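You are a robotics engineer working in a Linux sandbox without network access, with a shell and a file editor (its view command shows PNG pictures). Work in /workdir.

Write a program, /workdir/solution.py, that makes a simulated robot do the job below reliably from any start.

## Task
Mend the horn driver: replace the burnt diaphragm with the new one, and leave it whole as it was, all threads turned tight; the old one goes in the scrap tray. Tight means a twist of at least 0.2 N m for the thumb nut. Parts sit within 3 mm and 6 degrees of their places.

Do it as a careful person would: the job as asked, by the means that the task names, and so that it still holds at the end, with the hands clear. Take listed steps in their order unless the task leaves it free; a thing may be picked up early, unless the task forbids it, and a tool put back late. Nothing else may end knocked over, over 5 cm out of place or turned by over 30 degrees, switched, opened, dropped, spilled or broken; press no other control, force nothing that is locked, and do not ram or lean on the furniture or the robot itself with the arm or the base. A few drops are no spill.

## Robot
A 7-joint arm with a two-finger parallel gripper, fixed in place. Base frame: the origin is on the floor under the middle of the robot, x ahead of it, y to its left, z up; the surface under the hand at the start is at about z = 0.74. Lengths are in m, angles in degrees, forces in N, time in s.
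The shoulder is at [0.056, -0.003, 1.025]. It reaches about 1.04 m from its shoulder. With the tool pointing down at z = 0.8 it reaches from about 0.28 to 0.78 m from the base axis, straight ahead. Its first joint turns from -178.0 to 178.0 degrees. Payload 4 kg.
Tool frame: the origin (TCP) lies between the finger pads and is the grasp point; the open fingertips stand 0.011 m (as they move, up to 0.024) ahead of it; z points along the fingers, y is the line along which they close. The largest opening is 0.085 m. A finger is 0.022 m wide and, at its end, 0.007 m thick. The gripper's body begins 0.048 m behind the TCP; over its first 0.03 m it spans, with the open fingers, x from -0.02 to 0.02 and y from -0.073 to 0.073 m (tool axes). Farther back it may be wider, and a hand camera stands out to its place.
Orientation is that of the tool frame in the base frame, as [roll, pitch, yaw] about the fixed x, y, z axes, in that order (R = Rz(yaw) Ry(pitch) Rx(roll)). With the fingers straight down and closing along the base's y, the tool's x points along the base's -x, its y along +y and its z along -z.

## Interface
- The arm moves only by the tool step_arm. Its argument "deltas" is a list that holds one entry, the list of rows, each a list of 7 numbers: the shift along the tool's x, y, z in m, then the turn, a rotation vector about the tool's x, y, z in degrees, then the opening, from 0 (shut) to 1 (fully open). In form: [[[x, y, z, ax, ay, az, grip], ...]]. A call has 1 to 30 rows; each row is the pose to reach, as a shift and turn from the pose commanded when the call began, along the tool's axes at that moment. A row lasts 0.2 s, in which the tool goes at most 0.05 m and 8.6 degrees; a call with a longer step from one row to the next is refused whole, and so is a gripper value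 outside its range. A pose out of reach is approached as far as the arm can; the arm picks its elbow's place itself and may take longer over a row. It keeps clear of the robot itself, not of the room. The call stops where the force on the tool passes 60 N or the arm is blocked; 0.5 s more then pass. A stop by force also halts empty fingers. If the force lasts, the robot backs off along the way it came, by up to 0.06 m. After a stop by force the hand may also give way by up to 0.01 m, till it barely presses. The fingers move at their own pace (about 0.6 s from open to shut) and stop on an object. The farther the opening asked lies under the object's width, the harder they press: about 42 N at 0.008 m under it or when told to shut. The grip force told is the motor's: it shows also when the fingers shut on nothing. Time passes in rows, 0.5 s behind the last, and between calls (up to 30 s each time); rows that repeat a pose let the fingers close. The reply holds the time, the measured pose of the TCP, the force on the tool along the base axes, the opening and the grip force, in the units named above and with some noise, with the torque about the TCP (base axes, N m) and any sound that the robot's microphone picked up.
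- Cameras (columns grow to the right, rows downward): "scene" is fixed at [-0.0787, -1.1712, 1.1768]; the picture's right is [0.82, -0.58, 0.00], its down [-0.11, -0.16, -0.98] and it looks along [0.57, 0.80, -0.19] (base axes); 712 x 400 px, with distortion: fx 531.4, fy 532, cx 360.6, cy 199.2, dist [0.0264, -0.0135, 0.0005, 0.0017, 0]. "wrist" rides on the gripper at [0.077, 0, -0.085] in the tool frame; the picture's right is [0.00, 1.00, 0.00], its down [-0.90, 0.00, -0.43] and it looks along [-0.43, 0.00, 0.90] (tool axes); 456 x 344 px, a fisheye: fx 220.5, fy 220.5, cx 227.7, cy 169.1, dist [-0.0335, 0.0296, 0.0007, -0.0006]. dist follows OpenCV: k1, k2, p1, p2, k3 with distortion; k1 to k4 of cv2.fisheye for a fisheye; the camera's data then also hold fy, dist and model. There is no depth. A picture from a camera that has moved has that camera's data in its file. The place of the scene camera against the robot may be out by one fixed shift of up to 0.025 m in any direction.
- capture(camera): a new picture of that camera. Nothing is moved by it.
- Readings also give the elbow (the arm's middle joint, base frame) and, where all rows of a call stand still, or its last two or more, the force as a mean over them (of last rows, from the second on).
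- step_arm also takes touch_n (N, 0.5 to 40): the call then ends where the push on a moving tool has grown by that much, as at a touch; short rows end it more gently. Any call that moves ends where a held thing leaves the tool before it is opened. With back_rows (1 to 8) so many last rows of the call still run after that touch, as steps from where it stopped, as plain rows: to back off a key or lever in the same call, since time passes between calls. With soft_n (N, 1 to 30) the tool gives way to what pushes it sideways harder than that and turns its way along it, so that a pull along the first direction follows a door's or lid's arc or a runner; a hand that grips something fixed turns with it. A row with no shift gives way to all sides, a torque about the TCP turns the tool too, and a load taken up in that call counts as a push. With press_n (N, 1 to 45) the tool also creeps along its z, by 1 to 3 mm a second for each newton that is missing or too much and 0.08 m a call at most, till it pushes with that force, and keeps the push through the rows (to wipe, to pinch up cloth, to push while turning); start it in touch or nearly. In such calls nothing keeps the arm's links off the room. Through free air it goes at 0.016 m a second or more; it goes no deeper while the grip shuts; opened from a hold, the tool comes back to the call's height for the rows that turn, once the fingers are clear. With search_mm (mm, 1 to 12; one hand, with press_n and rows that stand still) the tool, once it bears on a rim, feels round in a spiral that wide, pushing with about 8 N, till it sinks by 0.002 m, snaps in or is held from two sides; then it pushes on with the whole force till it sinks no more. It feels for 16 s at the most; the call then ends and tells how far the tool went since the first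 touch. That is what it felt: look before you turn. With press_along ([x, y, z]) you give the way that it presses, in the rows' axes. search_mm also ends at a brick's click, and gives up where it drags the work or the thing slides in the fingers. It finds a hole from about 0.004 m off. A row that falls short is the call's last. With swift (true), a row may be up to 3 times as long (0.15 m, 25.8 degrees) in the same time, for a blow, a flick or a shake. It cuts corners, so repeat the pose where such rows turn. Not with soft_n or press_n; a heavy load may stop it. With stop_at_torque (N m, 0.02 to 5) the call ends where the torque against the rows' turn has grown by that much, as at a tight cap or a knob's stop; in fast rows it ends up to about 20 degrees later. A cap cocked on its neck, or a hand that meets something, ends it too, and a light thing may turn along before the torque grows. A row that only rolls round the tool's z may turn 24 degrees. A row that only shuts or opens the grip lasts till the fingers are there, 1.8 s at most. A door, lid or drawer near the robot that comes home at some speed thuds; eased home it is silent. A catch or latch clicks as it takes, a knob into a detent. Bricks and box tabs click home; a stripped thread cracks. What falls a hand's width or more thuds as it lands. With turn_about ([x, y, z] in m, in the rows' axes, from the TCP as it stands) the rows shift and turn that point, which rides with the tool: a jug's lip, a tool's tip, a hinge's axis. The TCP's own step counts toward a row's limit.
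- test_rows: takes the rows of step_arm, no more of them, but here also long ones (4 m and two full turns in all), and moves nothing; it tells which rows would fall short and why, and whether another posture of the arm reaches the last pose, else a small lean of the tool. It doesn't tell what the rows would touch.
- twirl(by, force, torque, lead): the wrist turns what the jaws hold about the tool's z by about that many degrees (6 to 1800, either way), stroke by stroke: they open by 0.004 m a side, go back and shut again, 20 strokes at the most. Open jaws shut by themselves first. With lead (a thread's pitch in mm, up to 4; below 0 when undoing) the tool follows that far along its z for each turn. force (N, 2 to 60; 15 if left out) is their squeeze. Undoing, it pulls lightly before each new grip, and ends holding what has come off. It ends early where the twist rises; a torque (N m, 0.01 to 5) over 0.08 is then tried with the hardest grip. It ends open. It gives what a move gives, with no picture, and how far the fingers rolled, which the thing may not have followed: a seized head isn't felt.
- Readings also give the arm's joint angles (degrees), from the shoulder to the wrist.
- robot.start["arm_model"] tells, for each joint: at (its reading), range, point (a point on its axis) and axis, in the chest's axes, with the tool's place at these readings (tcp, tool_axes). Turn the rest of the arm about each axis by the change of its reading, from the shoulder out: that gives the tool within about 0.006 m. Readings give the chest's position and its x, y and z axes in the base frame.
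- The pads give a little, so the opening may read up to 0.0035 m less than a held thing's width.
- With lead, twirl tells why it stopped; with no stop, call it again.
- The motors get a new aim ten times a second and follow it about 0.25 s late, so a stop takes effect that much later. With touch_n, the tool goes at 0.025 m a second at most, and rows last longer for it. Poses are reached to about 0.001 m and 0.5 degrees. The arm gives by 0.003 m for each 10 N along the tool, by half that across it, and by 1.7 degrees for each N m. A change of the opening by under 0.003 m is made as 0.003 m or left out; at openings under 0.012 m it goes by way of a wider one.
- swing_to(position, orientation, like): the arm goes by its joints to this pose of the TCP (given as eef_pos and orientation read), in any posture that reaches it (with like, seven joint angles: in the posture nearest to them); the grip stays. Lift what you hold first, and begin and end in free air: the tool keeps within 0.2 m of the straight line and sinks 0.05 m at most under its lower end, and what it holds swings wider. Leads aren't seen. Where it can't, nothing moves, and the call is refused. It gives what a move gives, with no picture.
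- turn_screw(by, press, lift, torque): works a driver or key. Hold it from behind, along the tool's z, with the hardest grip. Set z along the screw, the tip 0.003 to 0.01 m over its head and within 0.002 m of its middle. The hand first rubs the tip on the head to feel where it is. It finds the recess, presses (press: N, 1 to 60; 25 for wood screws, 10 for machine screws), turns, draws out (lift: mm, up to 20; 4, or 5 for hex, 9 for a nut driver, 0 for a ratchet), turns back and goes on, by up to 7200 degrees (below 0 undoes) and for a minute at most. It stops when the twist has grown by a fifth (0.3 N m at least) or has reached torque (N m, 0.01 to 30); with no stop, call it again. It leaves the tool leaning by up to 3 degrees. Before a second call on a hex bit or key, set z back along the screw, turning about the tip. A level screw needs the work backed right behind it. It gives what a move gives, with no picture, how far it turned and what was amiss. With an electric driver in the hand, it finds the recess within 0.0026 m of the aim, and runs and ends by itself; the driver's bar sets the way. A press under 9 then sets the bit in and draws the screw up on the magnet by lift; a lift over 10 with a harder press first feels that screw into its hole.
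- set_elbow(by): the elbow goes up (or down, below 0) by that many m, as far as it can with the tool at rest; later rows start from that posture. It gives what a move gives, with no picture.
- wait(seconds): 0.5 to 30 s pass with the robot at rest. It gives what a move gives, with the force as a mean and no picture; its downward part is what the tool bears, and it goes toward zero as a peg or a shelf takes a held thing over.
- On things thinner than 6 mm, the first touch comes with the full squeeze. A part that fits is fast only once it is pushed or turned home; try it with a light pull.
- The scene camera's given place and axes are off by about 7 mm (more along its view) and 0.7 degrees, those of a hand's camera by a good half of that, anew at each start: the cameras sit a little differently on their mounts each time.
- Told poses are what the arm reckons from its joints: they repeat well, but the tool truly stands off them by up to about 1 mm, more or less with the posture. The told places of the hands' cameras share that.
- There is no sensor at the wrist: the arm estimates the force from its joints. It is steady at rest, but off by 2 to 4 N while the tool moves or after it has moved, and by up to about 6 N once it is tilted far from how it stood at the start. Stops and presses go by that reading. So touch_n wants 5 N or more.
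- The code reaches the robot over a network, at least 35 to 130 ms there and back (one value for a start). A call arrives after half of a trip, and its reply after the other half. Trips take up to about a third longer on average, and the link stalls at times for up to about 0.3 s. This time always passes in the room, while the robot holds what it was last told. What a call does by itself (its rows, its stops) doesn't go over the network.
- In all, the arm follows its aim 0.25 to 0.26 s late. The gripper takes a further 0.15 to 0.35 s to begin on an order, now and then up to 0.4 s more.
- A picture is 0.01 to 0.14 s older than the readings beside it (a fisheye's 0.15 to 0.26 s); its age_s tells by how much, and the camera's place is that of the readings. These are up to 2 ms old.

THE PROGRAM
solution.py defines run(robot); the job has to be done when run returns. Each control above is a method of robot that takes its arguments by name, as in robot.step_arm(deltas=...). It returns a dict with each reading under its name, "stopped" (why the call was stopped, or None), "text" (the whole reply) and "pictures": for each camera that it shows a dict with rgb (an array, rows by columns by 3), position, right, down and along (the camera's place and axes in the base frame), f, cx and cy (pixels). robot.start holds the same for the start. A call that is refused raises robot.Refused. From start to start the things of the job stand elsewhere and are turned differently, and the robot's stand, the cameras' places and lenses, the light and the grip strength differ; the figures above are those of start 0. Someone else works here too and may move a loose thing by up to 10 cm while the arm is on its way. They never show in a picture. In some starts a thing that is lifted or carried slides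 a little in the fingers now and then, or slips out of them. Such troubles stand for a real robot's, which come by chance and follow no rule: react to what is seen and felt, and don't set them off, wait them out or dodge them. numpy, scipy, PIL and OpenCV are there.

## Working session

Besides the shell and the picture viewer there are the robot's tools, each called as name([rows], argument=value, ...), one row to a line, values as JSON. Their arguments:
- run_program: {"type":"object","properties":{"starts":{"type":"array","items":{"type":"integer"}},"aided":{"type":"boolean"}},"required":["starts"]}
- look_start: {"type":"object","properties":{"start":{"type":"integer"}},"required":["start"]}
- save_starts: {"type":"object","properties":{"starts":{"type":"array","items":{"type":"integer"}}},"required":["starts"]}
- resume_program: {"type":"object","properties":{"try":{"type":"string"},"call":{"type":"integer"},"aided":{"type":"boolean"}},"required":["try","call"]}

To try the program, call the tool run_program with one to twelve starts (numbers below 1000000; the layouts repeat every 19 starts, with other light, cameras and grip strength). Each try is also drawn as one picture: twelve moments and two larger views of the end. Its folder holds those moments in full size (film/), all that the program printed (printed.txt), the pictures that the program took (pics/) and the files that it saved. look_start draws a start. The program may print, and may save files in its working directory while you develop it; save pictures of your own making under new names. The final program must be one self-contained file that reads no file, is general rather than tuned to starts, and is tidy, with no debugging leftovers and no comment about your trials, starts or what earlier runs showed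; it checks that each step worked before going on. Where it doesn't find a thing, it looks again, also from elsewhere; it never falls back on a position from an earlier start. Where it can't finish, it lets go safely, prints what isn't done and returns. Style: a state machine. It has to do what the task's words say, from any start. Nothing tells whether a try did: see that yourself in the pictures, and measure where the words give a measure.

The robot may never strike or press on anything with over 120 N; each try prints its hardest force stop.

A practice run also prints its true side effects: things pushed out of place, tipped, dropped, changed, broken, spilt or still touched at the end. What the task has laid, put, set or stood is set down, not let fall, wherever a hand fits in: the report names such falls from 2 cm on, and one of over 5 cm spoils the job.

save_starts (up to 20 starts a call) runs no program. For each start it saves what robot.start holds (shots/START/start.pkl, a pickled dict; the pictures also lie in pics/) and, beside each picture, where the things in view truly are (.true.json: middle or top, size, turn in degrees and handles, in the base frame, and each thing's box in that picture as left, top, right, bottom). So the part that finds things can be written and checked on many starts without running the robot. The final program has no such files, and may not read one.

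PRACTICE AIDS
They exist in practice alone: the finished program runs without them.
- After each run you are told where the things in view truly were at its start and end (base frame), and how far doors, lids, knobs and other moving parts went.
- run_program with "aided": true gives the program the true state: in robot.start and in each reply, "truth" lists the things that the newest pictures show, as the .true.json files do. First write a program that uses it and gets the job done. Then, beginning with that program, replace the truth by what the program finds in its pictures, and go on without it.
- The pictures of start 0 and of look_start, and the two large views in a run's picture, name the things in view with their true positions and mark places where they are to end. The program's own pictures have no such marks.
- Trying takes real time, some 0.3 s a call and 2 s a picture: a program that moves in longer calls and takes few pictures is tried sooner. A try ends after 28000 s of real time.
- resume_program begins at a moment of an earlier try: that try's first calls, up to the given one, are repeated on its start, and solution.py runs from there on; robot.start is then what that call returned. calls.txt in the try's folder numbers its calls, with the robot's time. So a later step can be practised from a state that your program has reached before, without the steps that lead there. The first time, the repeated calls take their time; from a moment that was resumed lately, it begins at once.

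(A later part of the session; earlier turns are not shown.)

```bash
cd /workdir; cat src/d_*.py src/e_*.py src/g_*.py
```

```text
# ---------------------------------------------------------------- the bench from above

CELL = 2 * MM
CHART = np.stack(np.meshgrid(np.arange(0.2, 1.0, CELL), np.arange(-0.7, 0.75, CELL), [0.0], indexing='ij'), -1)[:, :, 0]


def cell_of(points):
    """Places as pixels of the chart."""
    return (np.asarray(points)[..., 1::-1] - CHART[0, 0, 1::-1]) / CELL


def chart_of(view, image, height, bodies=()):
    """An image of the view laid out on the level at this height, and where that is seen."""
    points = CHART + UP * height
    seen = view.shows(points[::2, ::2].reshape(-1, 3), bodies).reshape(points[::2, ::2].shape[:2])
    seen = cv2.resize(seen.astype(np.float32), points.shape[1::-1]) > 0.99
    return sample(image, view.pixels(points)), seen


def blur(image, sigma):
    return cv2.GaussianBlur(image.astype(np.float32), (0, 0), sigma)


def bench_grey(view, height):
    """The bench's colour in this view, which is taken as grey."""
    colours, seen = chart_of(view, view.rgb, height)
    colours = colours[seen & (np.hypot(CHART[..., 0] - 0.58, CHART[..., 1] / 2) < 0.2)]
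    return np.median(colours[colours.mean(1) >= np.percentile(colours.mean(1), 30)], 0) + 1


def hsv_of(rgb, grey):
    return cv2.cvtColor(((rgb + 6.0) / (grey + 6.0)).astype(np.float32), cv2.COLOR_RGB2HSV)


def coloured(hsv, colour):
    first, last, least, most = colour
    return ((hsv[..., 0] - first) % 360 <= last - first) & (hsv[..., 1] >= least) & (hsv[..., 1] <= most)


def likeness(view, kind, grey, known=()):
    """Which pixels have the part's colour and show none of the known bodies."""
    hsv = hsv_of(blur(view.rgb, 0.6), grey)
    around = cv2.medianBlur(np.clip(hsv[::2, ::2, 2] * 100, 1, 255).astype(np.uint8), 75)
    lightness = hsv[..., 2] * 100 / cv2.resize(around, hsv.shape[1::-1])
    shade = {0: hsv[..., 2] > 0.15, 1: lightness > 1.13, -1: lightness < 0.78}[kind.shade]
    mask = (coloured(hsv, kind.colour) & shade).astype(np.float32)
    for shape, frame in known:
        outline = cv2.convexHull(view.pixels(placed(frame, shape.points * 1.1)).round().astype(np.int32))
        cv2.fillConvexPoly(mask, outline, 0)
    return mask


def circle_chart(view, radius, height):
    """For each cell, how much of a level circle about it lies on edges (0 to 1)."""
    colours, seen = chart_of(view, view.rgb.astype(np.float32), height)
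    level = blur(colours.mean(2), 3)[..., None] + 25
    dx, dy = (cv2.Sobel(colours, cv2.CV_32F, *order, scale=0.125) / level for order in ((1, 0), (0, 1)))
    strength = (dx * dx + dy * dy).mean(2)
    scale = seen / (strength + 0.025 ** 2)
    half = int(radius / CELL) + 3
    y, x = np.mgrid[-half:half + 1, -half:half + 1]
    ring = np.exp(-(np.hypot(x, y) - radius / CELL) ** 2)
    angle = 2 * np.arctan2(y, x)
    return sum(cv2.filter2D(slope.mean(2) * scale, -1, ring * wave / ring.sum()) for slope, wave in (
        (dx * dx - dy * dy, np.cos(angle)), (2 * dx * dy, np.sin(angle)))).clip(0).astype(np.float32)


def part_chart(view, kind, floor, grey, known=()):
    """For each cell, how likely the part lies there, on a floor at this height."""
    radius, height = np.array(kind.rim) * MM
    tint, seen = chart_of(view, likeness(view, kind, grey, known), floor + height * 0.8)
    patch = np.clip(2.5 * (blur(tint * seen, 0.75 * radius / CELL) - blur(tint * seen, 2 * radius / CELL)), 0, 0.6)
    circle = cv2.dilate(circle_chart(view, radius, floor + height), None)
    if kind.shade:
        return blur(circle * patch * 2, 1)
    return blur(patch * (0.6 + circle) + 0.4 * circle * (kind is NUT), 1)


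def peaks(chart, least, gap):
    """The places of the chart's peaks, the highest first."""
    tops = (chart >= least) & (chart == cv2.dilate(chart, np.ones((2 * int(gap / CELL) + 1,) * 2)))
    return CHART[tops][np.argsort(-chart[tops])]


def spot_driver(view, top, grey):
    """The rough pose of the assembled driver, whose magnet's top is at about this height."""
    nuts = cv2.dilate(part_chart(view, NUT, top + SEAT_HEIGHTS[NUT] * MM, grey), None)
    body = sum(cv2.dilate(circle_chart(view, radius * MM, top + height * MM), None, iterations=2)
               for radius, height in ((COVER.rim[0], SEAT_HEIGHTS[COVER] + COVER.rim[1]), (73, 0)))
    fits = []
    for yaw in range(0, 120, 3):
        chart = body * np.prod([sample(nuts, cell_of(CHART + 0.06 * heading(yaw + third))) + 0.05
                                for third in THIRDS], 0) ** (1 / 3)
        fits.append(Fit(chart.max(), pose(CHART.reshape(-1, 3)[chart.argmax()] + UP * top, UP * yaw)))
    return best_of(fits)


def spot_tray(view, floor, grey):
    """The rough pose of the red tray, or None."""
    red, seen = chart_of(view, coloured(hsv_of(blur(view.rgb, 0.6), grey), TRAY_COLOUR).astype(np.float32), floor + 0.02)
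    red = cv2.morphologyEx(((red > 0.5) & seen).astype(np.uint8), cv2.MORPH_CLOSE, np.ones((9, 9)))
    for outline in sorted(cv2.findContours(red, cv2.RETR_EXTERNAL, cv2.CHAIN_APPROX_NONE)[0], key=len, reverse=True):
        corners = cv2.boxPoints(cv2.minAreaRect(outline))[:, ::-1] * CELL + CHART[0, 0, :2]
        sides = sorted(np.diff(corners[:3], axis=0), key=np.linalg.norm)
        if np.linalg.norm(sides[0]) > 0.11 and np.linalg.norm(sides[1]) < 0.16:
            return pose([*corners.mean(0), floor], UP * bearing(sides[1]))
    return None


def merged_chart(views, height, bodies):
    """The bench's colours from several views, and where they are known."""
    total, weight = 0, 0
    for view in views:
        colours, seen = chart_of(view, view.rgb.astype(np.float32), height, bodies)
        share = np.minimum(cv2.distanceTransform(seen.astype(np.uint8), cv2.DIST_L2, 3), 40)
        total, weight = total + colours * share[..., None], weight + share
    return total / np.maximum(weight, 1e-6)[..., None], weight > 0


def spot_mat(colours, plain, inside):
    """The pose of the mat, which is bluer than the table."""
    blueness = np.log((colours[..., 2] + 6) / (colours[..., :2].mean(2) + 6))
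    share = blur(plain, 1.5)
    blueness = blur(blueness * plain, 1.5) / np.maximum(share, 1e-3)
    known = np.dstack([blueness, share > 0.7]).astype(np.float32)
    border = [(MAT_HALF * np.roll((side, along), axis), np.roll((side, 0), axis)) for axis in (0, 1) for side in (-1, 1)
              for along in np.linspace(-0.95, 0.95, int(MAT_HALF[1 - axis] / 0.01))]
    border, outward = (np.array(group) @ (1, 1j) for group in zip(*border))

    def merits(middles, yaw, gap):
        ends = [middles[:, None] + (border + side * gap * outward) * np.exp(1j * np.radians(yaw)) for side in (-1, 1)]
        inner, outer = (sample(known, cell_of(np.stack([end.real, end.imag], -1))) for end in ends)
        return (np.clip(inner[..., 0] - outer[..., 0], -0.05, 0.05) * inner[..., 1] * outer[..., 1]).mean(1)

    middle, yaw = complex(*inside[:2]), 90.0
    for spans, step, turns, gap in ((MAT_HALF, 0.012, np.arange(-90, 90, 2.5), 0.014),
                                    ((0.03, 0.016), 0.004, np.arange(-3, 3.1, 0.6), 0.007),
                                    ((0.008, 0.005), 0.001, np.arange(-0.8, 0.9, 0.2), 0.003)):
        shifts = np.add.outer(np.arange(-spans[0], spans[0], step), 1j * np.arange(-spans[1], spans[1], step)).ravel()
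        trials = [(middle + shifts * np.exp(1j * np.radians(yaw + turn)), yaw + turn) for turn in turns]
        scores = np.array([merits(*trial, gap) for trial in trials])
        turn, shift = np.unravel_index(scores.argmax(), scores.shape)
        middle, yaw = trials[turn][0][shift], trials[turn][1]
    return pose([middle.real, middle.imag, inside[2]], UP * yaw)


# ---------------------------------------------------------------- the arm

FULL_OPENING = 85 * MM
YAW_RANGE = 160
FLIP = pose(turn=(180, 0, 0))


class Setback(Exception):
    """A step did not go as planned."""


def tool_pose(place, yaw, lean=(0, 0)):
    """The tool pointing down, its camera toward the yaw, and then leant about the base's x and y."""
    return pose(place, (*lean, 0)) @ pose(turn=UP * yaw) @ FLIP


def backed(tool, distance):
    return tool @ pose(-UP * distance)


class Arm:
    def __init__(self, robot):
        self.robot = robot
        model = robot.start['arm_model']
        base, shoulder, _, elbow, _, wrist, _ = np.array(model['point'])
        self.shoulder = np.array(robot.start['chest position']) + (*base[:2], shoulder[2])
        self.hand_length = np.linalg.norm(wrist - model['tcp'])
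        self.span = np.linalg.norm(elbow - shoulder) + np.linalg.norm(wrist - elbow) - 4 * MM
        self.grip = FULL_OPENING
        self.read(robot.start)
        self.mount = inverse(self.tool) @ camera_pose(robot.start['pictures']['wrist'])
        self.correction = np.eye(4)
        self.shunned = []

    def read(self, reply, aim=None, trust=0.5):
        """Takes in a reply, and draws the commanded pose toward the measured one by the trust."""
        self.tool = pose(reply['eef_pos'], Rotation.from_euler('xyz', reply['orientation'], degrees=True)
                         .as_rotvec(degrees=True))
        self.opening, self.gripping = reply['opening'], reply['gripper_force'] > 1
        self.stopped = reply['stopped'] or ''
        miss = np.eye(4) if aim is None else inverse(aim) @ self.tool
        if aim is None or self.stopped or (trust and np.linalg.norm(miss[:3, 3]) > 2.5 * MM):
            self.aim = self.tool
        else:
            self.aim = aim @ pose(trust * miss[:3, 3], trust * turn_of(miss))

    def azimuth(self, place):
        return bearing(place - self.shoulder)

    def values(self, tool):
        """A tool pose as place, yaw and lean, with the yaw as the wrist has to turn to it."""
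        lean = turn_between(UP, -tool[:3, 2])
        azimuth = self.azimuth(tool[:3, 3])
        yaw = bearing(pose(turn=-lean)[:3, :3] @ tool[:3, 0])
        return np.array([*tool[:3, 3], azimuth + wrap(yaw - azimuth), *lean[:2]])

    def twist(self, tool):
        """How far the wrist is turned from its middle in this pose."""
        return self.values(tool)[3] - self.azimuth(tool[:3, 3])

    def upright(self, place, twist=0):
        """The tool pointing down at a place, or leant as far as reach needs it."""
        return self.within_reach(tool_pose(place, self.azimuth(place) + twist))

    def stretch(self, tool):
        return np.linalg.norm(tool[:3, 3] - self.hand_length * tool[:3, 2] - self.shoulder)

    def reaches(self, tool):
        return 0.34 < self.stretch(tool) < self.span and abs(self.twist(tool)) <= YAW_RANGE

    def within_reach(self, tool):
        """The pose leant outward by as little as it takes to reach it."""
        axis = heading(self.azimuth(tool[:3, 3]) - 90)
        for angle in np.arange(0, 45, 0.5):
            leant = nudged(tool, turn=axis * angle)
            if self.stretch(leant) < self.span:
                break
        return leant

    def is_at(self, tool):
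        miss = inverse(tool) @ self.tool
        return np.linalg.norm(miss[:3, 3]) < 3 * MM and np.linalg.norm(turn_of(miss)) < 2.5

    def send(self, rows, trust=0.5, **options):
        rows = [[*map(float, row), float(self.grip / FULL_OPENING)] for row in rows]
        aim = self.aim @ pose(rows[-1][:3], rows[-1][3:6])
        self.read(self.robot.step_arm(deltas=[rows], **options), aim, trust)

    def between(self, start, end, step):
        """The poses after the start and up to the end, in rows of at most this step."""
        first, last = self.values(start), self.values(end)
        turn = abs(last[3] - first[3]) + 1.5 * np.linalg.norm(last[4:] - first[4:])
        count = int(np.ceil(max(np.linalg.norm(last[:3] - first[:3]) / step, turn / 8.2, 1)))
        return [tool_pose(way[:3], way[3], way[4:]) for way in np.linspace(first, last, count + 1)[1:]]

    def move(self, *ways, step=0.03, **options):
        """Moves through the poses, till the last or till something stops it."""
        poses = [row for pair in zip((self.aim, *ways), ways) for row in self.between(*pair, step)]
        for first in range(0, len(poses), 20):
            steps = [inverse(self.aim) @ row for row in poses[first:first + 20]]
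            self.send([[*row[:3, 3], *turn_of(row)] for row in steps], **options)
            if self.stopped:
                break

    def feel(self, goal, step=1.5 * MM, force=5):
        """Moves gently toward the goal, and tells whether it met something."""
        self.move(goal, step=step, touch_n=force, trust=0)
        return 'force' in self.stopped

        self.grip = min(opening, FULL_OPENING)
        self.send([[0] * 6], trust=0)

    def stroke(self, opening, twist, pitch=0.0):
        """Sets the grip, then rolls to this twist of the wrist, following a thread of this pitch."""
        self.grip = opening
        angle = self.twist(self.aim) - twist
        self.send([[0, 0, pitch * turned / 360, 0, 0, turned]
                   for turned in np.linspace(0, angle, int(np.ceil(abs(angle) / 23)) + 1)], trust=0)

    def feel_for_hole(self):
        self.send([[0] * 6] * 3, press_n=8, search_mm=3)
        self.aim = self.tool

    def twirl_tight(self, torque):
        """Turns the nut between the fingers on, and tells whether the twist has reached the torque."""
        self.read(self.robot.twirl(by=720, force=20, torque=torque, lead=PITCH / MM))
        self.grip = self.opening
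        return 'torque asked' in self.stopped

    def swing(self, tool):
        self.read(self.robot.swing_to(
            position=tool[:3, 3].tolist(), like=[0, 0, 0, 95, 0, 60, 0],
            orientation=Rotation.from_matrix(tool[:3, :3]).as_euler('xyz', degrees=True).tolist()))

    def look(self):
        return View(self.robot.capture(camera='wrist')['pictures']['wrist'], self.mount, self.correction, self.opening)


# ---------------------------------------------------------------- finding things

CONFIRMED = 0.38
FIXED = 0.01


def chart_bench(views):
    """The bench as the views show it, or None if the driver or the tray is not in them."""
    level = TABLE_HEIGHT + MAT_HEIGHT
    grey = bench_grey(views[-1], level)
    score, driver = best_of(spot_driver(view, level + MAGNET_HEIGHT, grey) for view in views)
    trays = [spot_tray(view, level, grey) for view in views]
    trays = [tray for tray in trays if tray is not None]
    if score < 0.45 or not trays:
        return None
    colours, seen = merged_chart(views, level, [(Shape([(0, 0, 0, 82, -56, 72)], edged=False), driver)])
    _, saturation, value = np.moveaxis(hsv_of(blur(colours, 0.8), grey), -1, 0)
    plain = seen & (saturation < 0.14) & (value > 0.5) & (value < 1.4)
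    room = CELL * cv2.distanceTransform(cv2.medianBlur(plain.astype(np.uint8), 3), cv2.DIST_L2, 3)
    return Bench(driver, spot_mat(colours, plain, driver[:3, 3] - UP * MAGNET_HEIGHT), trays[0], room, grey)


def calibrate_camera(views, members, driver):
    """The driver's fit, and the correction to the camera's told pose, from views at several yaws."""
    def scene(values):
        frame = nudged(driver, (*values[:2] * MM, 0), UP * values[2])
        return bodies_of(members, frame), pose(values[3:6] * MM, values[6:])

    shifts = [best_shift([view], bodies_of(members, driver), 12 * MM)[0][:2] / MM for view in views]
    slopes = np.vstack([np.c_[np.eye(2), -view.told[:2, :2]] for view in views])
    x, y, right, down = np.linalg.lstsq(slopes, np.concatenate(shifts), rcond=None)[0]
    bodies, correction = scene(adjust(views, scene, (9, 9, 3, 4, 4, 4, 0.6, 0.6, 0.6), (), (8, 6, 5, 4, 3, 2, 1.5, 1.5),
                                      (x, y, 0, right, down, 0, 0, 0, 0)))
    return Fit(support(views, bodies), bodies[0][1]), correction


def fit_driver(view, bench, without=None, others=()):
    """The driver's fit near its last pose or, failing that, wherever the view shows its round plate."""
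    members, spreads = bench.members(without), (2, 2, FIXED, FIXED, FIXED, 1)
    fit = refine([view], members, bench.driver, spreads, others)
    if fit.support < CONFIRMED:
        top = bench.driver[2, 3]
        starts = [pose(middle + UP * top, UP * (bearing(bench.driver[:, 0]) + turn))
                  for middle in peaks(circle_chart(view, 72 * MM, top), 0.15, 0.02)[:2] for turn in range(-56, 60, 8)]
        fit = best_of([fit, match([view], members, starts, 6 * MM, spreads, others)])
    return fit


def own_turn(kind):
    """The spread of a part's turn about its axis, which shows only on the cover."""
    return 3 if kind is COVER else FIXED


def fit_lying(view, bench, part):
    """The fit of a part that is thought to lie where it was."""
    return match([view], part.kind.members, [part.pose], 4 * MM,
                 (3, 3, FIXED, FIXED, FIXED, own_turn(part.kind)), bench.neighbours(part))


def fit_on_stud(view, bench, nut):
    starts = [bench.driver @ nut.seat @ pose(UP * rise * MM) for rise in (0, 3, 6, 10)]
    return best_of(refine([view], NUT.members, start, (0.05, 0.05, 3, FIXED, FIXED, FIXED), bench.neighbours(nut))
                   for start in starts)


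def fit_held(view, bench, part, grasp, opening):
    """The fit of the held part, which may have slid or turned between the pads."""
    squash = np.eye(4)
    if part.kind.soft:
        squash[:3, :3] -= (1 - opening / grasp.width) * np.outer(grasp.hold[1, :3], grasp.hold[1, :3])
    spreads = (1.5, 0.3, 0.7, 0.7, 2, 2 if part.kind is COVER else FIXED)

    def fit_from(slide, pitch):
        start = view.tool @ nudged(grasp.hold, slide, (0, pitch, 0))
        return refine([view], [(part.kind.shape, squash)], start, spreads, bench.neighbours(part), view.tool)

    fit = fit_from((0, 0, 0), 0)
    if fit.support < CONFIRMED + 0.1:
        fit = best_of([fit] + [fit_from((x * MM, 0, z * MM), pitch)
                               for x, z, pitch in itertools.product((-3, 0, 3), (0, 3), (-14, 0, 14))])
    return fit


def hints(view, bench, part):
    """The places at which the view may show a lost part, the likeliest first."""
    kind, known = part.kind, bench.lookalikes(part)
    on_bench, on_driver = (part_chart(view, kind, floor, bench.grey, known) for floor in (bench.level, bench.driver[2, 3]))
    over_driver = np.hypot(*(CHART - bench.driver[:3, 3])[..., :2].T).T < 0.075
    nearness = 0.5 + 0.5 * np.exp(-np.hypot(*(CHART - part.middle)[..., :2].T).T / 0.2)
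    chart = np.where(over_driver, on_driver, on_bench) * nearness * (bench.beyond_mat(CHART) < 0.2)
    return peaks(chart.astype(np.float32), 0.07, 0.03)


def coloured_middle(views, bench, part, hint):
    """The place near the hint at which the views agree best on the part's colour."""
    grid = hint + UP * (bench.level - MAT_HEIGHT) + np.mgrid[-45:46:3, -45:46:3, 4:140:4].reshape(3, -1).T * MM
    votes = -np.linalg.norm(grid - grid[0] * UP - hint, axis=1)
    for view in views:
        size = 0.8 * part.kind.rim[0] * MM * view.focal[0] / np.linalg.norm(view.eye - grid.mean(0))
        votes += np.sqrt(sample(blur(likeness(view, part.kind, bench.grey, bench.lookalikes(part)), size), view.pixels(grid)))
    return grid[votes.argmax()]


def attitudes(kind, tilts):
    """The part about its middle, at these tilts in all directions."""
    return [pose(turn=tilt * heading(direction)) @ pose(turn=UP * spin) @ pose(-kind.middle)
            for tilt in tilts if tilt <= 90 or not kind.reversible
            for direction in (range(0, 360, 60 if kind is COVER else 30) if tilt % 180 else [0])
            for spin in (range(0, 120, 15) if kind is COVER else [0])]


def study(views, bench, part, hint):
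    """The fit of a lost part near a hint: lying level if it can be, else in any attitude."""
    kind, middle = part.kind, coloured_middle(views, bench, part, hint)
    others = [(shape, frame) for shape, frame in bench.bodies(part) if apart(frame[:3, 3], hint) < 0.2]
    floors = {bench.floor(middle + 0.01 * heading(angle)) for angle in THIRDS}
    if apart(middle, bench.driver[:3, 3]) < 0.075:
        floors = {bench.driver[2, 3], (bench.driver @ part.seat)[2, 3] + THREAD_LENGTH * (kind is NUT)}

    def laid(attitude, place, floor):
        return nudged(attitude, (*place[:2], floor - placed(attitude, kind.skin)[:, 2].min()))

    def touching(fit):
        return fit if abs(bench.clearance(placed(fit.pose, kind.skin), without=part)) < 5 * MM else Fit(0, fit.pose)

    starts = [laid(*start) for start in itertools.product(attitudes(kind, (0, 180)), (middle, hint), floors)]
    level = touching(match(views, kind.members, starts, 8 * MM, (3, 3, FIXED, FIXED, FIXED, own_turn(kind)), others, 5))
    if level.support > CONFIRMED + 0.17:
        return level
    tilted = attitudes(kind, (0, 15, 35, 160, 180) if kind is COVER else (0, 15, 35, 55, 72, 90, 115, 140, 162, 180))
    starts = [next((start for start in (laid(attitude, middle, floor) for floor in floors)
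                    if abs(placed(start, kind.middle)[2] - middle[2]) < 0.012), nudged(attitude, middle))
              for attitude in tilted]
    free = touching(match(views, kind.members, starts, 7 * MM, (3, 3, 3, 8, 8, 8), others, 8))
    return free if free.support > level.support + 0.04 else level
```

```bash
cd /workdir; cat src/f_*.py
```

```text
# ---------------------------------------------------------------- what stands where

class Place(Enum):
    SEAT = 'in its seat'
    LOOSE = 'loose on its stud'
    BENCH = 'on the bench'
    TRAY = 'in the scrap tray'
    HAND = 'in the hand'
    ASTRAY = 'lying astray'
    LOST = 'not to be found'


@dataclass(eq=False)
class Part:
    kind: Kind
    seat: np.ndarray
    place: Place
    pose: np.ndarray

    @property
    def middle(self):
        return placed(self.pose, self.kind.middle)


class Bench:
    """All that is known of the bench and the things on it. The room is a chart of how far each
    cell is from anything that is not bare table or mat."""

    def __init__(self, driver, mat, tray, room, grey):
        self.driver, self.mat, self.tray, self.room, self.grey = driver, mat, tray, room, grey
        self.nuts = [Part(NUT, seat_of(NUT, stud), Place.SEAT, driver @ seat_of(NUT, stud)) for stud in STUDS]
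        self.stack = {kind: Part(kind, seat_of(kind), Place.SEAT, driver @ seat_of(kind))
                      for kind in (COVER, FELT, RING, GASKET, BURNT, NEW)}
        self.stack[NEW].place = Place.LOST
        self.parts = [*self.nuts, *self.stack.values()]

    @property
    def level(self):
        """The height of the mat's top."""
        return self.driver[2, 3] - MAGNET_HEIGHT

    def move_driver(self, driver):
        for part in self.parts:
            if part.place in (Place.SEAT, Place.LOOSE):
                part.pose = driver @ inverse(self.driver) @ part.pose
        self.driver = driver
        self.mat[2, 3] = self.tray[2, 3] = self.level

    def members(self, without=None):
        """The magnet and the parts that are in their seats."""
        return [(MAGNET, np.eye(4))] + [(part.kind.shape, part.seat) for part in self.lying(without)
                                        if part.place is Place.SEAT]

    def lying(self, without=None):
        return [part for part in self.parts if part is not without and part.place not in (Place.HAND, Place.LOST)]

    def bodies(self, without=None):
        return [(MAGNET, self.driver), (TRAY, self.tray)] + [(part.kind.shape, part.pose) for part in self.lying(without)]

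    def neighbours(self, part):
        """The bodies that may hide some of a part."""
        return [(shape, frame) for shape, frame in self.bodies(part) if apart(frame[:3, 3], part.middle) < 0.18]

    def lookalikes(self, part):
        return [(other.kind.shape, other.pose) for other in self.lying(part)
                if not other.kind.shade and abs(other.kind.colour[0] - part.kind.colour[0]) < 30]

    def columns(self, without=None):
        """Upright cylinders (middle, radius, top) that enclose everything."""
        columns = [(self.driver[:3, 3], 0.076, self.driver[2, 3] + 0.055), (self.tray[:3, 3], 0.088, self.level + 0.025)]
        for part in self.lying(without):
            skin = placed(part.pose, part.kind.skin)
            columns.append((part.middle, np.hypot(*(skin - part.middle)[:, :2].T).max(), skin[:, 2].max()))
        return columns

    def beyond_mat(self, places):
        """How far each place lies outside the mat (below 0: on it)."""
        return (np.abs(placed(inverse(self.mat), places)[..., :2]) - MAT_HALF).max(-1)

    def in_tray(self, place):
        return (np.abs(placed(inverse(self.tray), place)) < (0.058, 0.053, 0.04)).all()

    def floor(self, place):
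        return self.level + (TRAY_FLOOR if self.in_tray(place) else -MAT_HEIGHT * (self.beyond_mat(place) > 0))

    def clearance(self, points, margins=0.0, without=None):
        """The least room that the points have beyond their margins."""
        low = points[:, 2] < self.level + 0.16
        points, margins = points[low], np.broadcast_to(margins, low.shape)[low]
        gaps = points[:, 2] - self.level + MAT_HEIGHT
        for shape, frame in [(MAT, self.mat), *self.bodies(without)]:
            near = (np.hypot(*(points - frame[:3, 3])[:, :2].T) < 0.11) | (shape is MAT)
            if near.any():
                gaps[near] = np.minimum(gaps[near], shape.distance(placed(inverse(frame), points[near])))
        return (gaps - margins).min(initial=0.1)

    def hand_clearance(self, tool, openings, without=None):
        points, margins = hand_skin(*openings)
        return self.clearance(placed(tool, points), margins, without)

    def overhang(self, tool):
        """How far the hand sticks out behind or beside the mat, where other things stand."""
        points = placed(tool, hand_skin(FULL_OPENING)[0][::5])
        along, back = placed(inverse(self.mat), points)[:, :2].T
        back = back * np.sign(self.mat[0, 1]) - 0.5 * (points[:, 2] - self.level)
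        return max((back - MAT_HALF[1]).max(), (np.abs(along) - MAT_HALF[0] - 0.08).max(), 0)

    def off_seat(self, part):
        """A part's pose as seen from its seat."""
        return inverse(self.driver @ part.seat) @ part.pose

    def place_of(self, part):
        """What a part's pose makes of it."""
        miss = self.off_seat(part)
        if np.hypot(*miss[:2, 3]) < 2.6 * MM and tilt_of(miss) < 5:
            if part.kind is NUT and miss[2, 3] < THREAD_LENGTH + 3.5 * MM:
                return Place.LOOSE
            if abs(miss[2, 3]) < 2.6 * MM and (part.kind is not COVER or abs(wrap(bearing(miss[:, 0]), 120)) < 4):
                return Place.SEAT
        if tilt_of(part.pose) < 4 and abs(part.pose[2, 3] - self.floor(part.middle)) < 3 * MM:
            skin = placed(part.pose, part.kind.skin)
            if min(shape.distance(placed(inverse(frame), skin)).min() for shape, frame in self.bodies(part)) > 5 * MM:
                return Place.BENCH
        return Place.ASTRAY

    def spots(self, part, start):
        """Free, flat places for a part, each with a cost, those nearest to the start first."""
        radius = part.kind.radius * MM
        places = CHART[::6, ::6].reshape(-1, 3)
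        beyond = self.beyond_mat(places)
        free = (self.room[::6, ::6].ravel() > radius + 0.015) & (np.abs(beyond) > radius + 0.018)
        free &= (beyond < 0) | ((places[:, 0] < self.mat[0, 3]) & (beyond < 0.11))
        way = (places - start)[:, :2]
        costs = np.linalg.norm(way, axis=1) + 0.04 * (beyond > 0) + np.maximum(places[:, 0] - self.mat[0, 3], 0)
        for middle, size, top in self.columns(part):
            tall = top > self.level + 0.05
            free &= np.hypot(*(places - middle)[:, :2].T) > size + radius + (0.045 if tall else 0.03)
            if apart(middle, start) > size + 0.03:
                along = np.clip(way @ (middle - start)[:2] / ((way ** 2).sum(1) + 1e-9), 0, 1)
                costs += 0.08 * (np.linalg.norm(along[:, None] * way - (middle - start)[:2], axis=1) < size + radius)
        return [(costs[index], places[index] + UP * self.floor(places[index]))
                for index in np.argsort(costs) if free[index]]


# ---------------------------------------------------------------- choosing holds

SQUEEZE, SPARE = 9 * MM, 14 * MM
MOST_LEAN = 62


@dataclass(eq=False)
class Grasp:
    """A way to hold a part: its pose in the tool frame, its width there, the opening from which
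    the fingers shut, and the tilt at which it can be set down (0 is upright)."""
    hold: np.ndarray
    width: float
    opening: float
    rest: float
    cost: float

    @property
    def openings(self):
        return self.opening, self.width

    @property
    def straight(self):
        return tilt_of(self.hold) > 172 and self.hold[2, 3] > fingertip(self.width)


def pitch_of(hold):
    """The angle about the fingers' closing line from the tool's back to the part's axis."""
    return np.degrees(np.arctan2(hold[0, 2], -hold[2, 2]))


def resting(kind, hold, rest):
    """The tool's pose when the held part rests at this tilt on a floor, over the origin."""
    tool = FLIP @ pose(turn=(0, pitch_of(hold) - rest, 0))
    if rest == 0:
        tool = pose(turn=turn_between((tool @ hold)[:3, 2], UP)) @ tool
    middle = placed(tool @ hold, kind.middle)
    return nudged(tool, (-middle[0], -middle[1], -placed(tool @ hold, kind.skin)[:, 2].min()))


def can_rest(kind, hold, rest, openings):
    tool = resting(kind, hold, rest)
    points, margins = hand_skin(*openings)
    return 180 - tilt_of(tool) <= MOST_LEAN and (placed(tool, points)[:, 2] > margins).all()


def usual_grasp(kind):
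    width = kind.bands[0][0] * MM
    return Grasp(inverse(pose(UP * (kind.tips * MM + fingertip(width))) @ FLIP), width, width + SPARE, 0, 0)


@lru_cache(None)
def other_grasps(kind):
    """Holds from all round the closing line, for a part that lies on its side, head or askew."""
    grasps = []
    halfway = 85 if kind is NUT else 58
    for (size, bottom, top), pitch, depth, offset, spare in itertools.product(
            kind.bands, range(-180, 180, 6), (12, 7, 4, 1, -2), (0, -5, 5), (SPARE, SPARE / 2)):
        width = size * MM
        hold = inverse(pose(UP * (bottom + top) / 2 * MM, (0, pitch, 0)) @ FLIP
                       @ pose((offset * MM, 0, depth * MM - fingertip(width))))
        line = placed(hold, np.outer(np.arange(bottom + 0.25, top, 0.5) * MM, UP))
        touch = 0.5 * ((np.abs(line[:, 0]) < 10 * MM) & (line[:, 2] < fingertip(width) - MM)).sum()
        fingers = hand_skin(width + 4 * MM)[0]
        if touch < 4 or kind.shape.distance(placed(inverse(hold), fingers[fingers[:, 2] > -0.05])).min() < MM:
            continue
        rest = next((rest for rest in (0, halfway, -halfway) if can_rest(kind, hold, rest, (width + spare, width))), None)
        cost = 40 + 3 * (10 - min(touch, 10)) + 25 * (spare < SPARE) + abs(offset) + max(4 - depth, 0)
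        if rest is not None:
            cost += (180 - tilt_of(resting(kind, hold, rest))) ** 2 / 80
        grasps.append(Grasp(hold, width, width + spare, rest, cost))
    return grasps


def pose_cost(arm, bench, tool):
    """How awkward a pose is to get to, about in degrees of turning."""
    stretch = arm.stretch(tool)
    failures = sum(apart(failed[:3, 3], tool[:3, 3]) < 0.04 and np.linalg.norm(turn_of(inverse(failed) @ tool)) < 25
                   for failed in arm.shunned)
    return (0.1 * abs(arm.values(tool)[3] - arm.values(arm.aim)[3]) + 1500 * bench.overhang(tool) + 150 * failures
            + 1000 * max(stretch - arm.span + 0.012, 0) + 400 * max(0.46 - stretch, 0))


def plan_grasp(arm, bench, part, grasps, suits):
    """The best of these grasps that is clear all the way, and the tool's pose for it, or None."""
    tilt = tilt_of(part.pose)
    if 5 < tilt < 175:
        first = bearing(part.pose[2, :2])
    else:
        first = 0 if part.kind is COVER else bearing(bench.driver[:3, 0] @ part.pose[:3, :3])
    options = []
    for spin in first + np.arange(0, 360, 15):
        frame = part.pose @ pose(turn=UP * spin)
        slope = np.degrees(np.arcsin(min(abs(frame[2, 1]), 1)))
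        for grasp in grasps:
            lean = np.degrees(np.arccos(np.clip(-frame[2, :3] @ grasp.hold[2, :3], -1, 1)))
            if lean <= MOST_LEAN and slope < 45:
                detour = 0 if grasp.rest == 0 else 200 if grasp.rest is not None and tilt > 120 else 400
                options.append((grasp.cost + detour + lean ** 2 / 80 + slope, frame, grasp))
    best = np.inf, None
    for cost, frame, grasp in sorted(options, key=lambda option: option[0]):
        if cost >= best[0]:
            break
        tool = frame @ inverse(grasp.hold)
        if not (arm.reaches(tool) and arm.reaches(backed(tool, 0.02))):
            continue
        if any(bench.hand_clearance(backed(tool, back), grasp.openings[:1 if back else 2], part) < 0
               for back in (0, 0.015, 0.035)):
            continue
        as_it_lies = wrap(pitch_of(grasp.hold) - pitch_of(inverse(tool)))
        found = Grasp(inverse(tool) @ part.pose, grasp.width, grasp.opening,
                      as_it_lies if grasp.rest is None else grasp.rest, cost)
        room = bench.hand_clearance(nudged(tool, UP * 0.008), grasp.openings[:1], part)
        cost += pose_cost(arm, bench, tool) + 3000 * max(0.007 - room, 0)
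        if cost < best[0]:
            best = min(best, (cost + 100 * (not suits(found)), (found, tool)), key=lambda option: option[0])
    return best[1]


def plan_fit(arm, bench, part, grasp):
    """The turn of the held part about its axis at which the hand has room at its seat, or None."""
    spins = [0] if part.kind is COVER else np.arange(0, 360, 60) - bearing(grasp.hold[0, :2])
    options = []
    for spin in spins if grasp.straight else []:
        tool = bench.driver @ part.seat @ pose(turn=UP * spin) @ inverse(grasp.hold)
        if arm.reaches(tool) and bench.hand_clearance(tool, grasp.openings, part) > -MM:
            options.append((pose_cost(arm, bench, tool), spin))
    return min(options)[1] if options else None


def plan_set_down(arm, bench, part, grasp):
    """Where on the bench, and at what yaw, to set the held part down: a frame for resting()."""
    rest = resting(part.kind, grasp.hold, grasp.rest)
    best = np.inf, None
    for cost, spot in bench.spots(part, arm.aim[:3, 3]):
        if 1000 * cost >= best[0]:
            break
        for yaw in arm.values(arm.aim)[3] + np.arange(0, 360, 20):
            frame = pose(spot, UP * yaw)
            tool = frame @ rest
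            if arm.stretch(nudged(tool, UP * 0.07)) < arm.span and arm.reaches(tool):
                radial = abs(heading(yaw) @ heading(arm.azimuth(spot))) * (not grasp.straight)
                total = 1000 * cost + 3 * pose_cost(arm, bench, tool) + 150 * radial
                if total < best[0] and bench.hand_clearance(nudged(tool, UP * 0.012), grasp.openings[:1], part) > 0.008:
                    best = total, frame
    if best[1] is None:
        raise Setback(f'there is no free place for the {part.kind.name}')
    return best[1]


def plan_scrap(arm, bench, grasp):
    """Where in the tray to lay the held diaphragm: a frame for resting(), leant if reach needs it."""
    rest = resting(BURNT, grasp.hold, grasp.rest)
    points, margins = hand_skin(grasp.opening)
    best = np.inf, None
    for x, y, yaw in itertools.product(range(-24, 25, 6), range(-18, 19, 6), range(0, 360, 30)):
        frame = pose(placed(bench.tray, (x * MM, y * MM, TRAY_FLOOR)), UP * (bearing(bench.tray[:, 0]) + yaw))
        raised = nudged(frame @ rest, UP * 0.025)
        lean = turn_of(arm.within_reach(raised) @ inverse(raised))
        frame = nudged(frame, UP * BURNT.radius * MM * np.sin(np.radians(np.linalg.norm(lean))), lean)
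        tool = frame @ rest
        cost = np.hypot(x, y) + 4 * np.linalg.norm(lean)
        if cost < best[0] and arm.reaches(tool):
            room = (TRAY.distance(placed(inverse(bench.tray) @ nudged(tool, UP * 0.008), points)) - margins).min()
            cost += pose_cost(arm, bench, tool) + 4000 * max(0.008 - room, 0)
            if cost < best[0] and room > 2 * MM:
                best = cost, frame
    return best[1]


def route(arm, bench, goal, load):
    """Poses that take the hand and its load (points in the tool frame) over all that is in the way."""
    points = np.vstack([hand_skin(round(arm.grip, 3))[0][::2], load])
    ways = [arm.aim, *arm.between(arm.aim, goal, 0.025)]
    columns = bench.columns() + [(bench.driver[:3, 3], np.inf, bench.level + 0.008)]
    heights = []
    for way in ways:
        world = placed(way, points)
        heights.append(way[2, 3] + max(0, *((top + 0.011 - world[np.hypot(*(world - middle)[:, :2].T) < size + 0.012, 2])
                                            .max(initial=0) for middle, size, top in columns)))
    heights = np.minimum(np.maximum.accumulate(heights), np.maximum.accumulate(heights[::-1])[::-1])
    heights = np.max([heights, [*heights[1:], 0], [0, *heights[:-1]]], 0)
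    return [arm.within_reach(nudged(way, UP * (height - way[2, 3]))) for way, height in zip(ways, heights)] + [goal]
```

```bash
cd /workdir; cat src/h_*.py
```

```text
# ---------------------------------------------------------------- the job

LOOKOUTS = [tool_pose((0.50, 0.03, 1.12), 0, (0, -30)), tool_pose((0.40, 0.03, 1.10), 0, (0, -10)),
            tool_pose((0.47, -0.27, 1.06), -20, (0, -20)), tool_pose((0.47, 0.30, 1.06), 20, (0, -20))]
HOVER = 0.06
NUT_SHUT, NUT_OPEN = 16 * MM, 34 * MM
STROKES = int(np.ceil(360 * THREAD_LENGTH / PITCH / (2 * YAW_RANGE)))
TIGHT = 0.3
PATIENCE = 24


class State(Enum):
    SURVEY = auto()
    CALIBRATE = auto()
    CHOOSE = auto()
    SEARCH = auto()
    UNSCREW = auto()
    LOCATE = auto()
    TAKE = auto()
    SET_DOWN = auto()
    SCRAP = auto()
    FIT = auto()
    SCREW = auto()
    INSPECT = auto()
    GIVE_UP = auto()
    WITHDRAW = auto()
    DONE = auto()


class Job:
    """The state machine. Each state is the method of its name, and returns the next state. The
    steps that are left are pairs of a part and the place that it has to get to."""

    def __init__(self, robot):
        self.robot, self.arm = robot, Arm(robot)
        self.bench = self.part = self.grasp = self.target = None
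        self.surveys, self.steps = [], []
        self.patience, self.trouble = PATIENCE, ''

    def run(self):
        state = State.SURVEY
        while state is not State.DONE:
            try:
                state = getattr(self, state.name.lower())()
            except (Setback, self.robot.Refused) as setback:
                state = self.recover(state, setback)

    def recover(self, state, setback):
        self.trouble = str(setback)
        if state in (State.GIVE_UP, State.WITHDRAW):
            return State.DONE
        if state in (State.SURVEY, State.CALIBRATE):
            self.patience -= PATIENCE // 6
            return State.SURVEY if self.patience > 0 else State.GIVE_UP
        return State.CHOOSE

    # ---- states

    def survey(self):
        """Finds the driver, the tray and the free room, from two lookouts and from one more each time."""
        self.rise()
        for _ in range(1 if self.surveys else 2):
            self.arm.swing(LOOKOUTS[len(self.surveys) % len(LOOKOUTS)])
            self.surveys.append(self.arm.look())
        self.bench = chart_bench(self.surveys[-len(LOOKOUTS):])
        if self.bench is None:
            raise Setback('the driver or the scrap tray is not to be found')
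        return State.CALIBRATE

    def calibrate(self):
        """Learns how the camera sits from views all round the driver, and its height from a touch."""
        arm, bench = self.arm, self.bench
        views = []
        for height, twist in ((0.16, 0), (0.125, 120), (0.125, 40), (0.125, -40), (0.125, -120)):
            self.travel(arm.upright(bench.driver[:3, 3] + UP * height, twist))
            views.append(arm.look())
        self.learn_camera(views)
        arm.set_grip(0)
        touch = arm.upright(bench.driver[:3, 3] + UP * (CAP_HEIGHT + fingertip(0)), -120)
        self.travel(nudged(touch, UP * 0.02))
        high = self.touch_down(touch, 0.015)
        arm.move(nudged(arm.aim, UP * 0.02))
        bench.move_driver(nudged(bench.driver, UP * high))
        self.learn_camera(views)
        cover, felt, ring, gasket, burnt, new = bench.stack.values()
        self.steps = ([(part, Place.BENCH) for part in (*bench.nuts, cover, felt, ring, gasket)] + [(burnt, Place.TRAY)]
                      + [(part, Place.SEAT) for part in (new, gasket, ring, felt, cover, *bench.nuts)])
        self.patience = PATIENCE
        return State.CHOOSE

    def choose(self):
        """Strikes off the steps that are done, and picks what the next one needs."""
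        while self.steps and self.steps[0][0].place is self.steps[0][1]:
            del self.steps[0]
            self.patience, self.arm.shunned = PATIENCE, []
        self.patience -= 1
        if self.patience < 0:
            return State.GIVE_UP
        if not self.steps:
            return State.INSPECT
        part, goal = self.steps[0]
        self.part = next((other for other in self.bench.parts if other.place is Place.LOST), part)
        if self.part.place is Place.LOST:
            return State.SEARCH
        if part.place is Place.HAND:
            if goal is Place.BENCH or self.grasp.rest != 0:
                return State.SET_DOWN
            return State.FIT if goal is Place.SEAT else State.SCRAP
        if part.kind is NUT and part.place in (Place.SEAT, Place.LOOSE):
            return State.SCREW if goal is Place.SEAT else State.UNSCREW
        return State.LOCATE

    def search(self):
        """Looks for a part from over its last place and from the lookouts, and studies each hint closely."""
        arm, bench, part = self.arm, self.bench, self.part
        self.rise()
        arm.set_grip(FULL_OPENING)
        above = np.array([*part.middle[:2], bench.level + 0.22])
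        studied = []
        for lookout in (arm.upright(above), arm.upright(above, 100), *LOOKOUTS):
            self.travel(lookout)
            fresh = [hint for hint in hints(arm.look(), bench, part) if all(apart(hint, old) > 0.03 for old in studied)]
            for hint in fresh[:2]:
                studied.append(hint)
                fit = study(self.look_round(hint), bench, part, hint)
                if fit.support > CONFIRMED:
                    part.pose = fit.pose
                    part.place = bench.place_of(part)
                    return State.CHOOSE
        self.patience -= PATIENCE // 2
        raise Setback(f'the {part.kind.name} is not to be found')

    def unscrew(self):
        """Turns a nut off its stud, and tries with a light pull whether it is free."""
        arm, nut = self.arm, self.part
        rise = self.reach_nut(-YAW_RANGE)
        strokes = STROKES if rise < THREAD_LENGTH - 1.5 * MM else 2
        nut.place = Place.LOOSE
        for stroke in range(strokes):
            if stroke:
                arm.stroke(NUT_OPEN, -YAW_RANGE)
            arm.stroke(NUT_SHUT, YAW_RANGE, PITCH)
        self.grasp.hold = inverse(arm.tool) @ self.bench.driver @ nut.seat @ pose(UP * THREAD_LENGTH)
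        if arm.feel(nudged(arm.aim, UP * 6 * MM), force=6) or not arm.gripping:
            arm.set_grip(self.grasp.opening)
            raise Setback('a thumb nut does not come off')
        self.lift()
        return State.CHOOSE

    def locate(self):
        """Chooses a grasp, and looks from just over it till the part is seen where it was thought to be."""
        arm, bench, part = self.arm, self.bench, self.part
        before = part.middle
        self.grasp, self.target = self.choose_grasp()
        self.travel(arm.within_reach(backed(self.target, HOVER)), self.grasp.opening)
        self.confirm(arm.look())
        if np.linalg.norm(part.middle - before) > 3 * MM:
            return State.CHOOSE
        self.target = part.pose @ inverse(self.grasp.hold)
        return State.TAKE

    def take(self):
        """Lowers the open fingers round the part, shuts them if it is still there, and lifts it."""
        arm, part, grasp = self.arm, self.part, self.grasp
        arm.move(arm.within_reach(backed(self.target, 0.035)))
        if arm.feel(self.target, 3 * MM, 7) or not arm.is_at(self.target):
            self.back_off(f'the fingers do not get round the {part.kind.name}')
        view = arm.look()
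        fit = fit_lying(view, self.bench, part)
        if fit.support < CONFIRMED - 0.1 or apart(fit.pose[:3, 3], part.pose[:3, 3]) > 2.5 * MM:
            self.back_off(f'the {part.kind.name} has moved')
        arm.set_grip(grasp.width - SQUEEZE)
        if not arm.gripping or not (part.kind.soft or abs(arm.opening - grasp.width) < 4 * MM):
            arm.set_grip(grasp.opening)
            self.back_off(f'the fingers do not hold the {part.kind.name}')
        grasp.hold = inverse(arm.tool) @ fit.pose
        grasp.hold[1, 3] -= placed(grasp.hold, part.kind.middle)[1]
        self.lift()
        return State.CHOOSE

    def set_down(self):
        """Sets the held part down on a free place, upright or at least nearer to that."""
        self.lay(plan_set_down(self.arm, self.bench, self.part, self.grasp))
        return State.CHOOSE

    def scrap(self):
        """Looks where the tray stands now, and lays the burnt diaphragm in it."""
        arm, bench, part = self.arm, self.bench, self.part
        before = bench.tray
        for lookout in (arm.upright(before[:3, 3] + UP * 0.125), *LOOKOUTS):
            self.travel(lookout)
            tray = spot_tray(arm.look(), bench.level, bench.grey)
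            if tray is not None:
                bench.tray = tray
                break
        else:
            self.patience -= PATIENCE // 2
            raise Setback('the scrap tray is not to be found')
        if apart(before[:3, 3], tray[:3, 3]) > 0.02:
            return State.CHOOSE
        frame = plan_scrap(arm, bench, self.grasp)
        if frame is None:
            return State.SET_DOWN
        self.lay(frame)
        if bench.in_tray(part.middle):
            part.place = Place.TRAY
        return State.CHOOSE

    def fit(self):
        """Lines the held part up over its seat by sight, and lowers it in by touch."""
        arm, bench, part, grasp = self.arm, self.bench, self.part, self.grasp
        spin = plan_fit(arm, bench, part, grasp)
        if spin is None:
            return State.SET_DOWN
        rest = THREAD_LENGTH if part.kind is NUT else 0
        over = part.kind.lead_in * MM + 5 * MM

        def seated(rise):
            return arm.within_reach(bench.driver @ part.seat @ pose(UP * (rest + rise), UP * spin) @ inverse(grasp.hold))

        self.travel(seated(over))
        for _ in range(3):
            view = arm.look()
            if not self.track_held(view) or not grasp.straight:
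                return State.SET_DOWN
            self.track_driver(view)
            error = apart(seated(over)[:3, 3], arm.tool[:3, 3])
            arm.move(seated(over))
            if error < 1.5 * MM:
                break
        self.target = seated(0)
        high = self.touch_down(self.target)
        if high > 2.5 * MM:
            arm.feel_for_hole()
            high = arm.tool[2, 3] - self.target[2, 3]
        if abs(high) > 2.5 * MM:
            arm.move(seated(over), step=0.005)
            arm.shunned.append(self.target)
            raise Setback(f'the {part.kind.name} does not go into its seat')
        self.release(bench.driver @ part.seat @ pose(UP * rest, UP * spin))
        return State.CHOOSE

    def screw(self):
        """Turns a nut down its stud till the twist is there, and looks whether it is home."""
        arm, nut = self.arm, self.part
        if self.reach_nut(YAW_RANGE) > THREAD_LENGTH - 2 * MM:
            arm.set_grip(NUT_SHUT)
            arm.send([[0, 0, MM, 0, 0, 0]], trust=0)
            for stroke in range(1, STROKES + 1):
                arm.stroke(NUT_SHUT, -YAW_RANGE, PITCH)
                arm.stroke(NUT_OPEN, YAW_RANGE if stroke < STROKES else 0)
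        else:
            arm.stroke(NUT_OPEN, 0)
        tight = any(arm.twirl_tight(TIGHT) for _ in range(2))
        arm.set_grip(self.grasp.opening)
        arm.move(arm.within_reach(backed(arm.aim, 0.03)))
        self.confirm(arm.look())
        if not tight or nut.place is not Place.LOOSE:
            raise Setback('a thumb nut does not get tight')
        if self.bench.off_seat(nut)[2, 3] > 2.5 * MM:
            self.trouble = 'a thumb nut binds before it is home'
            return State.UNSCREW
        nut.place = Place.SEAT
        return State.CHOOSE

    def inspect(self):
        """Takes a last look at the whole driver."""
        twist = wrap(70 * len(self.arm.shunned), 300)
        self.travel(self.arm.upright(self.bench.driver[:3, 3] + UP * 0.14, twist), FULL_OPENING)
        self.track_driver(self.arm.look())
        print('The driver is mended.')
        return State.WITHDRAW

    def give_up(self):
        """Sets down what the hand holds, and tells what is left to do."""
        if self.holding:
            try:
                self.set_down()
            except (Setback, self.robot.Refused):
                if self.holding:
                    self.arm.feel(nudged(self.arm.aim, -UP * 0.25), 3 * MM, 7)
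                    self.arm.set_grip(self.grasp.opening)
        print(f'The driver is not mended: {self.trouble or "a step does not get done"}.')
        for part, goal in self.steps:
            print(f'Not done: the {part.kind.name} {goal.value}.')
        return State.WITHDRAW

    def withdraw(self):
        self.rise()
        return State.DONE

    # ---- moves

    @property
    def holding(self):
        return self.part is not None and self.part.place is Place.HAND

    def rise(self):
        """Takes the hand straight up, clear of everything."""
        lack = TABLE_HEIGHT + 0.22 - self.arm.aim[2, 3]
        if lack > 0:
            self.arm.move(*(self.arm.within_reach(nudged(self.arm.aim, UP * lack * share)) for share in (0.3, 0.6, 1)))

    def travel(self, goal, opening=None):
        """Goes over everything to a pose, with what the hand holds or to this opening."""
        arm = self.arm
        load = placed(self.grasp.hold, self.part.kind.skin) if self.holding else np.empty((0, 3))
        arm.grip = opening or arm.grip
        arm.move(*route(arm, self.bench, goal, load))
        self.check_hold()
        if not arm.is_at(goal):
            if 'left the tool' not in arm.stopped:
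                arm.shunned.append(goal)
            raise Setback('the arm does not get to where it has to')

    def back_off(self, reason):
        self.arm.shunned.append(self.target)
        self.arm.move(self.arm.within_reach(backed(self.arm.aim, 0.04)))
        raise Setback(reason)

    def touch_down(self, target, beyond=5 * MM):
        """Lowers the tool till it meets something, and tells how far over the target that was."""
        for _ in range(2):
            self.arm.feel(nudged(target, -UP * beyond))
            self.check_hold()
            high = self.arm.tool[2, 3] - target[2, 3]
            if high < 2.5 * MM:
                break
        return high

    def lift(self):
        """Lifts the gripped part clear of what guides it, and looks how it sits in the fingers."""
        arm, part = self.arm, self.part
        part.place = Place.HAND
        if arm.feel(arm.within_reach(nudged(arm.aim, UP * part.kind.lead_in * MM)), 3 * MM, 12):
            arm.feel(nudged(arm.aim, -UP * 0.02), force=12)
            self.let_go()
            raise Setback(f'the {part.kind.name} is caught')
        self.check_hold()
        self.track_held(arm.look())

    def lay(self, frame):
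        """Lowers the held part on to the floor of this frame, and lets it go."""
        part, grasp = self.part, self.grasp
        self.target = frame @ resting(part.kind, grasp.hold, grasp.rest)
        self.travel(self.arm.within_reach(nudged(self.target, UP * 0.035)))
        self.track_held(self.arm.look())
        self.target = frame @ resting(part.kind, grasp.hold, grasp.rest)
        self.arm.move(nudged(self.target, UP * 0.022))
        if self.touch_down(self.target, 0.012) > 0.012:
            self.back_off(f'the {part.kind.name} meets something on its way down')
        middle = placed(self.arm.tool @ grasp.hold, part.kind.middle)
        if grasp.rest == 0:
            self.release(pose((*middle[:2], self.bench.floor(middle)), UP * bearing((self.arm.tool @ grasp.hold)[:, 0])))
        else:
            self.let_go()

    def let_go(self):
        """Opens the fingers and draws them back. Where the part comes to rest is not known yet."""
        self.part.pose, self.part.place = self.arm.tool @ self.grasp.hold, Place.LOST
        self.arm.set_grip(self.grasp.opening)
        self.arm.move(*(self.arm.within_reach(backed(self.arm.aim, back)) for back in (0.02, HOVER)), step=0.02)

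    def release(self, expected):
        self.let_go()
        self.part.pose = expected
        self.confirm(self.arm.look())

    def reach_nut(self, twist):
        """Sets the open fingers round a nut on its stud, and tells how far over its seat it is."""
        arm, bench, nut = self.arm, self.bench, self.part
        self.grasp = usual_grasp(NUT)

        def over(height):
            place = placed(bench.driver @ nut.seat, UP * (bench.off_seat(nut)[2, 3] + self.grasp.hold[2, 3] + height))
            return tool_pose(place, arm.azimuth(place) + twist)

        self.travel(arm.within_reach(over(0.025)), self.grasp.opening)
        self.confirm(arm.look())
        if nut.place not in (Place.SEAT, Place.LOOSE):
            raise Setback('a thumb nut is not on its stud')
        self.target = over(0)
        arm.move(arm.within_reach(over(0.02)))
        if arm.feel(self.target, 3 * MM, 7) or not arm.is_at(self.target):
            self.back_off('the fingers do not get round a thumb nut')
        return bench.off_seat(nut)[2, 3]

    def choose_grasp(self):
        arm, bench, part = self.arm, self.bench, self.part

        def suits(grasp):
            return self.steps[0][1] is not Place.SEAT or plan_fit(arm, bench, part, grasp) is not None

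        plan = (plan_grasp(arm, bench, part, [usual_grasp(part.kind)], suits)
                or plan_grasp(arm, bench, part, other_grasps(part.kind), suits))
        if plan is None:
            if part.kind is BURNT and bench.in_tray(part.middle):
                part.place = Place.TRAY
            self.patience -= PATIENCE // 4
            raise Setback(f'there is no room to take the {part.kind.name}')
        return plan

    # ---- looks

    def look_round(self, hint):
        """Three close views of a place."""
        height = 0.17 if apart(hint, self.bench.driver[:3, 3]) < 0.14 else 0.11
        twists = np.array([-100, 0, 100]) * (1 if self.arm.twist(self.arm.aim) < 0 else -1)
        views = []
        for twist in twists:
            self.travel(self.arm.upright(hint + UP * (self.bench.level + height), twist))
            views.append(self.arm.look())
        return views

    def learn_camera(self, views):
        fit, correction = calibrate_camera(views, self.bench.members(), self.bench.driver)
        if fit.support < CONFIRMED + 0.1:
            raise Setback('the driver does not look as expected')
        self.arm.correction = correction
        self.bench.move_driver(fit.pose)

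    def track_driver(self, view):
        held = [(self.part.kind.shape, view.tool @ self.grasp.hold)] if self.holding else []
        loose = [(part.kind.shape, part.pose) for part in self.bench.parts
                 if part.place in (Place.LOOSE, Place.ASTRAY) or (part is self.part and part.place is Place.LOST)]
        fit = fit_driver(view, self.bench, others=held + loose)
        if fit.support < CONFIRMED:
            self.arm.shunned.append(view.tool)
            raise Setback('the driver does not look as expected')
        self.bench.move_driver(fit.pose)

    def track_held(self, view):
        """Learns how the part sits in the fingers, and tells whether the view showed that."""
        self.part.pose = view.tool @ self.grasp.hold
        fit = fit_held(view, self.bench, self.part, self.grasp, self.arm.opening)
        if fit.support > CONFIRMED:
            self.grasp.hold = inverse(view.tool) @ fit.pose
        return fit.support > CONFIRMED

    def check_hold(self):
        if self.holding and not self.arm.gripping:
            self.part.pose, self.part.place = self.arm.tool @ self.grasp.hold, Place.LOST
            raise Setback(f'the {self.part.kind.name} has slipped out')

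    def confirm(self, view):
        """Fits the part near its last pose, and takes it as lost if it is not there."""
        bench, part = self.bench, self.part
        at_seat = np.hypot(*bench.off_seat(part)[:2, 3]) < 4 * MM
        if at_seat:
            self.track_driver(view)
        fit = (fit_on_stud if at_seat and part.kind is NUT else fit_lying)(view, bench, part)
        if fit.support < CONFIRMED:
            part.place = Place.LOST
            raise Setback(f'the {part.kind.name} is not where it was')
        part.pose = fit.pose
        part.place = bench.place_of(part)


def run(robot):
    Job(robot).run()
```

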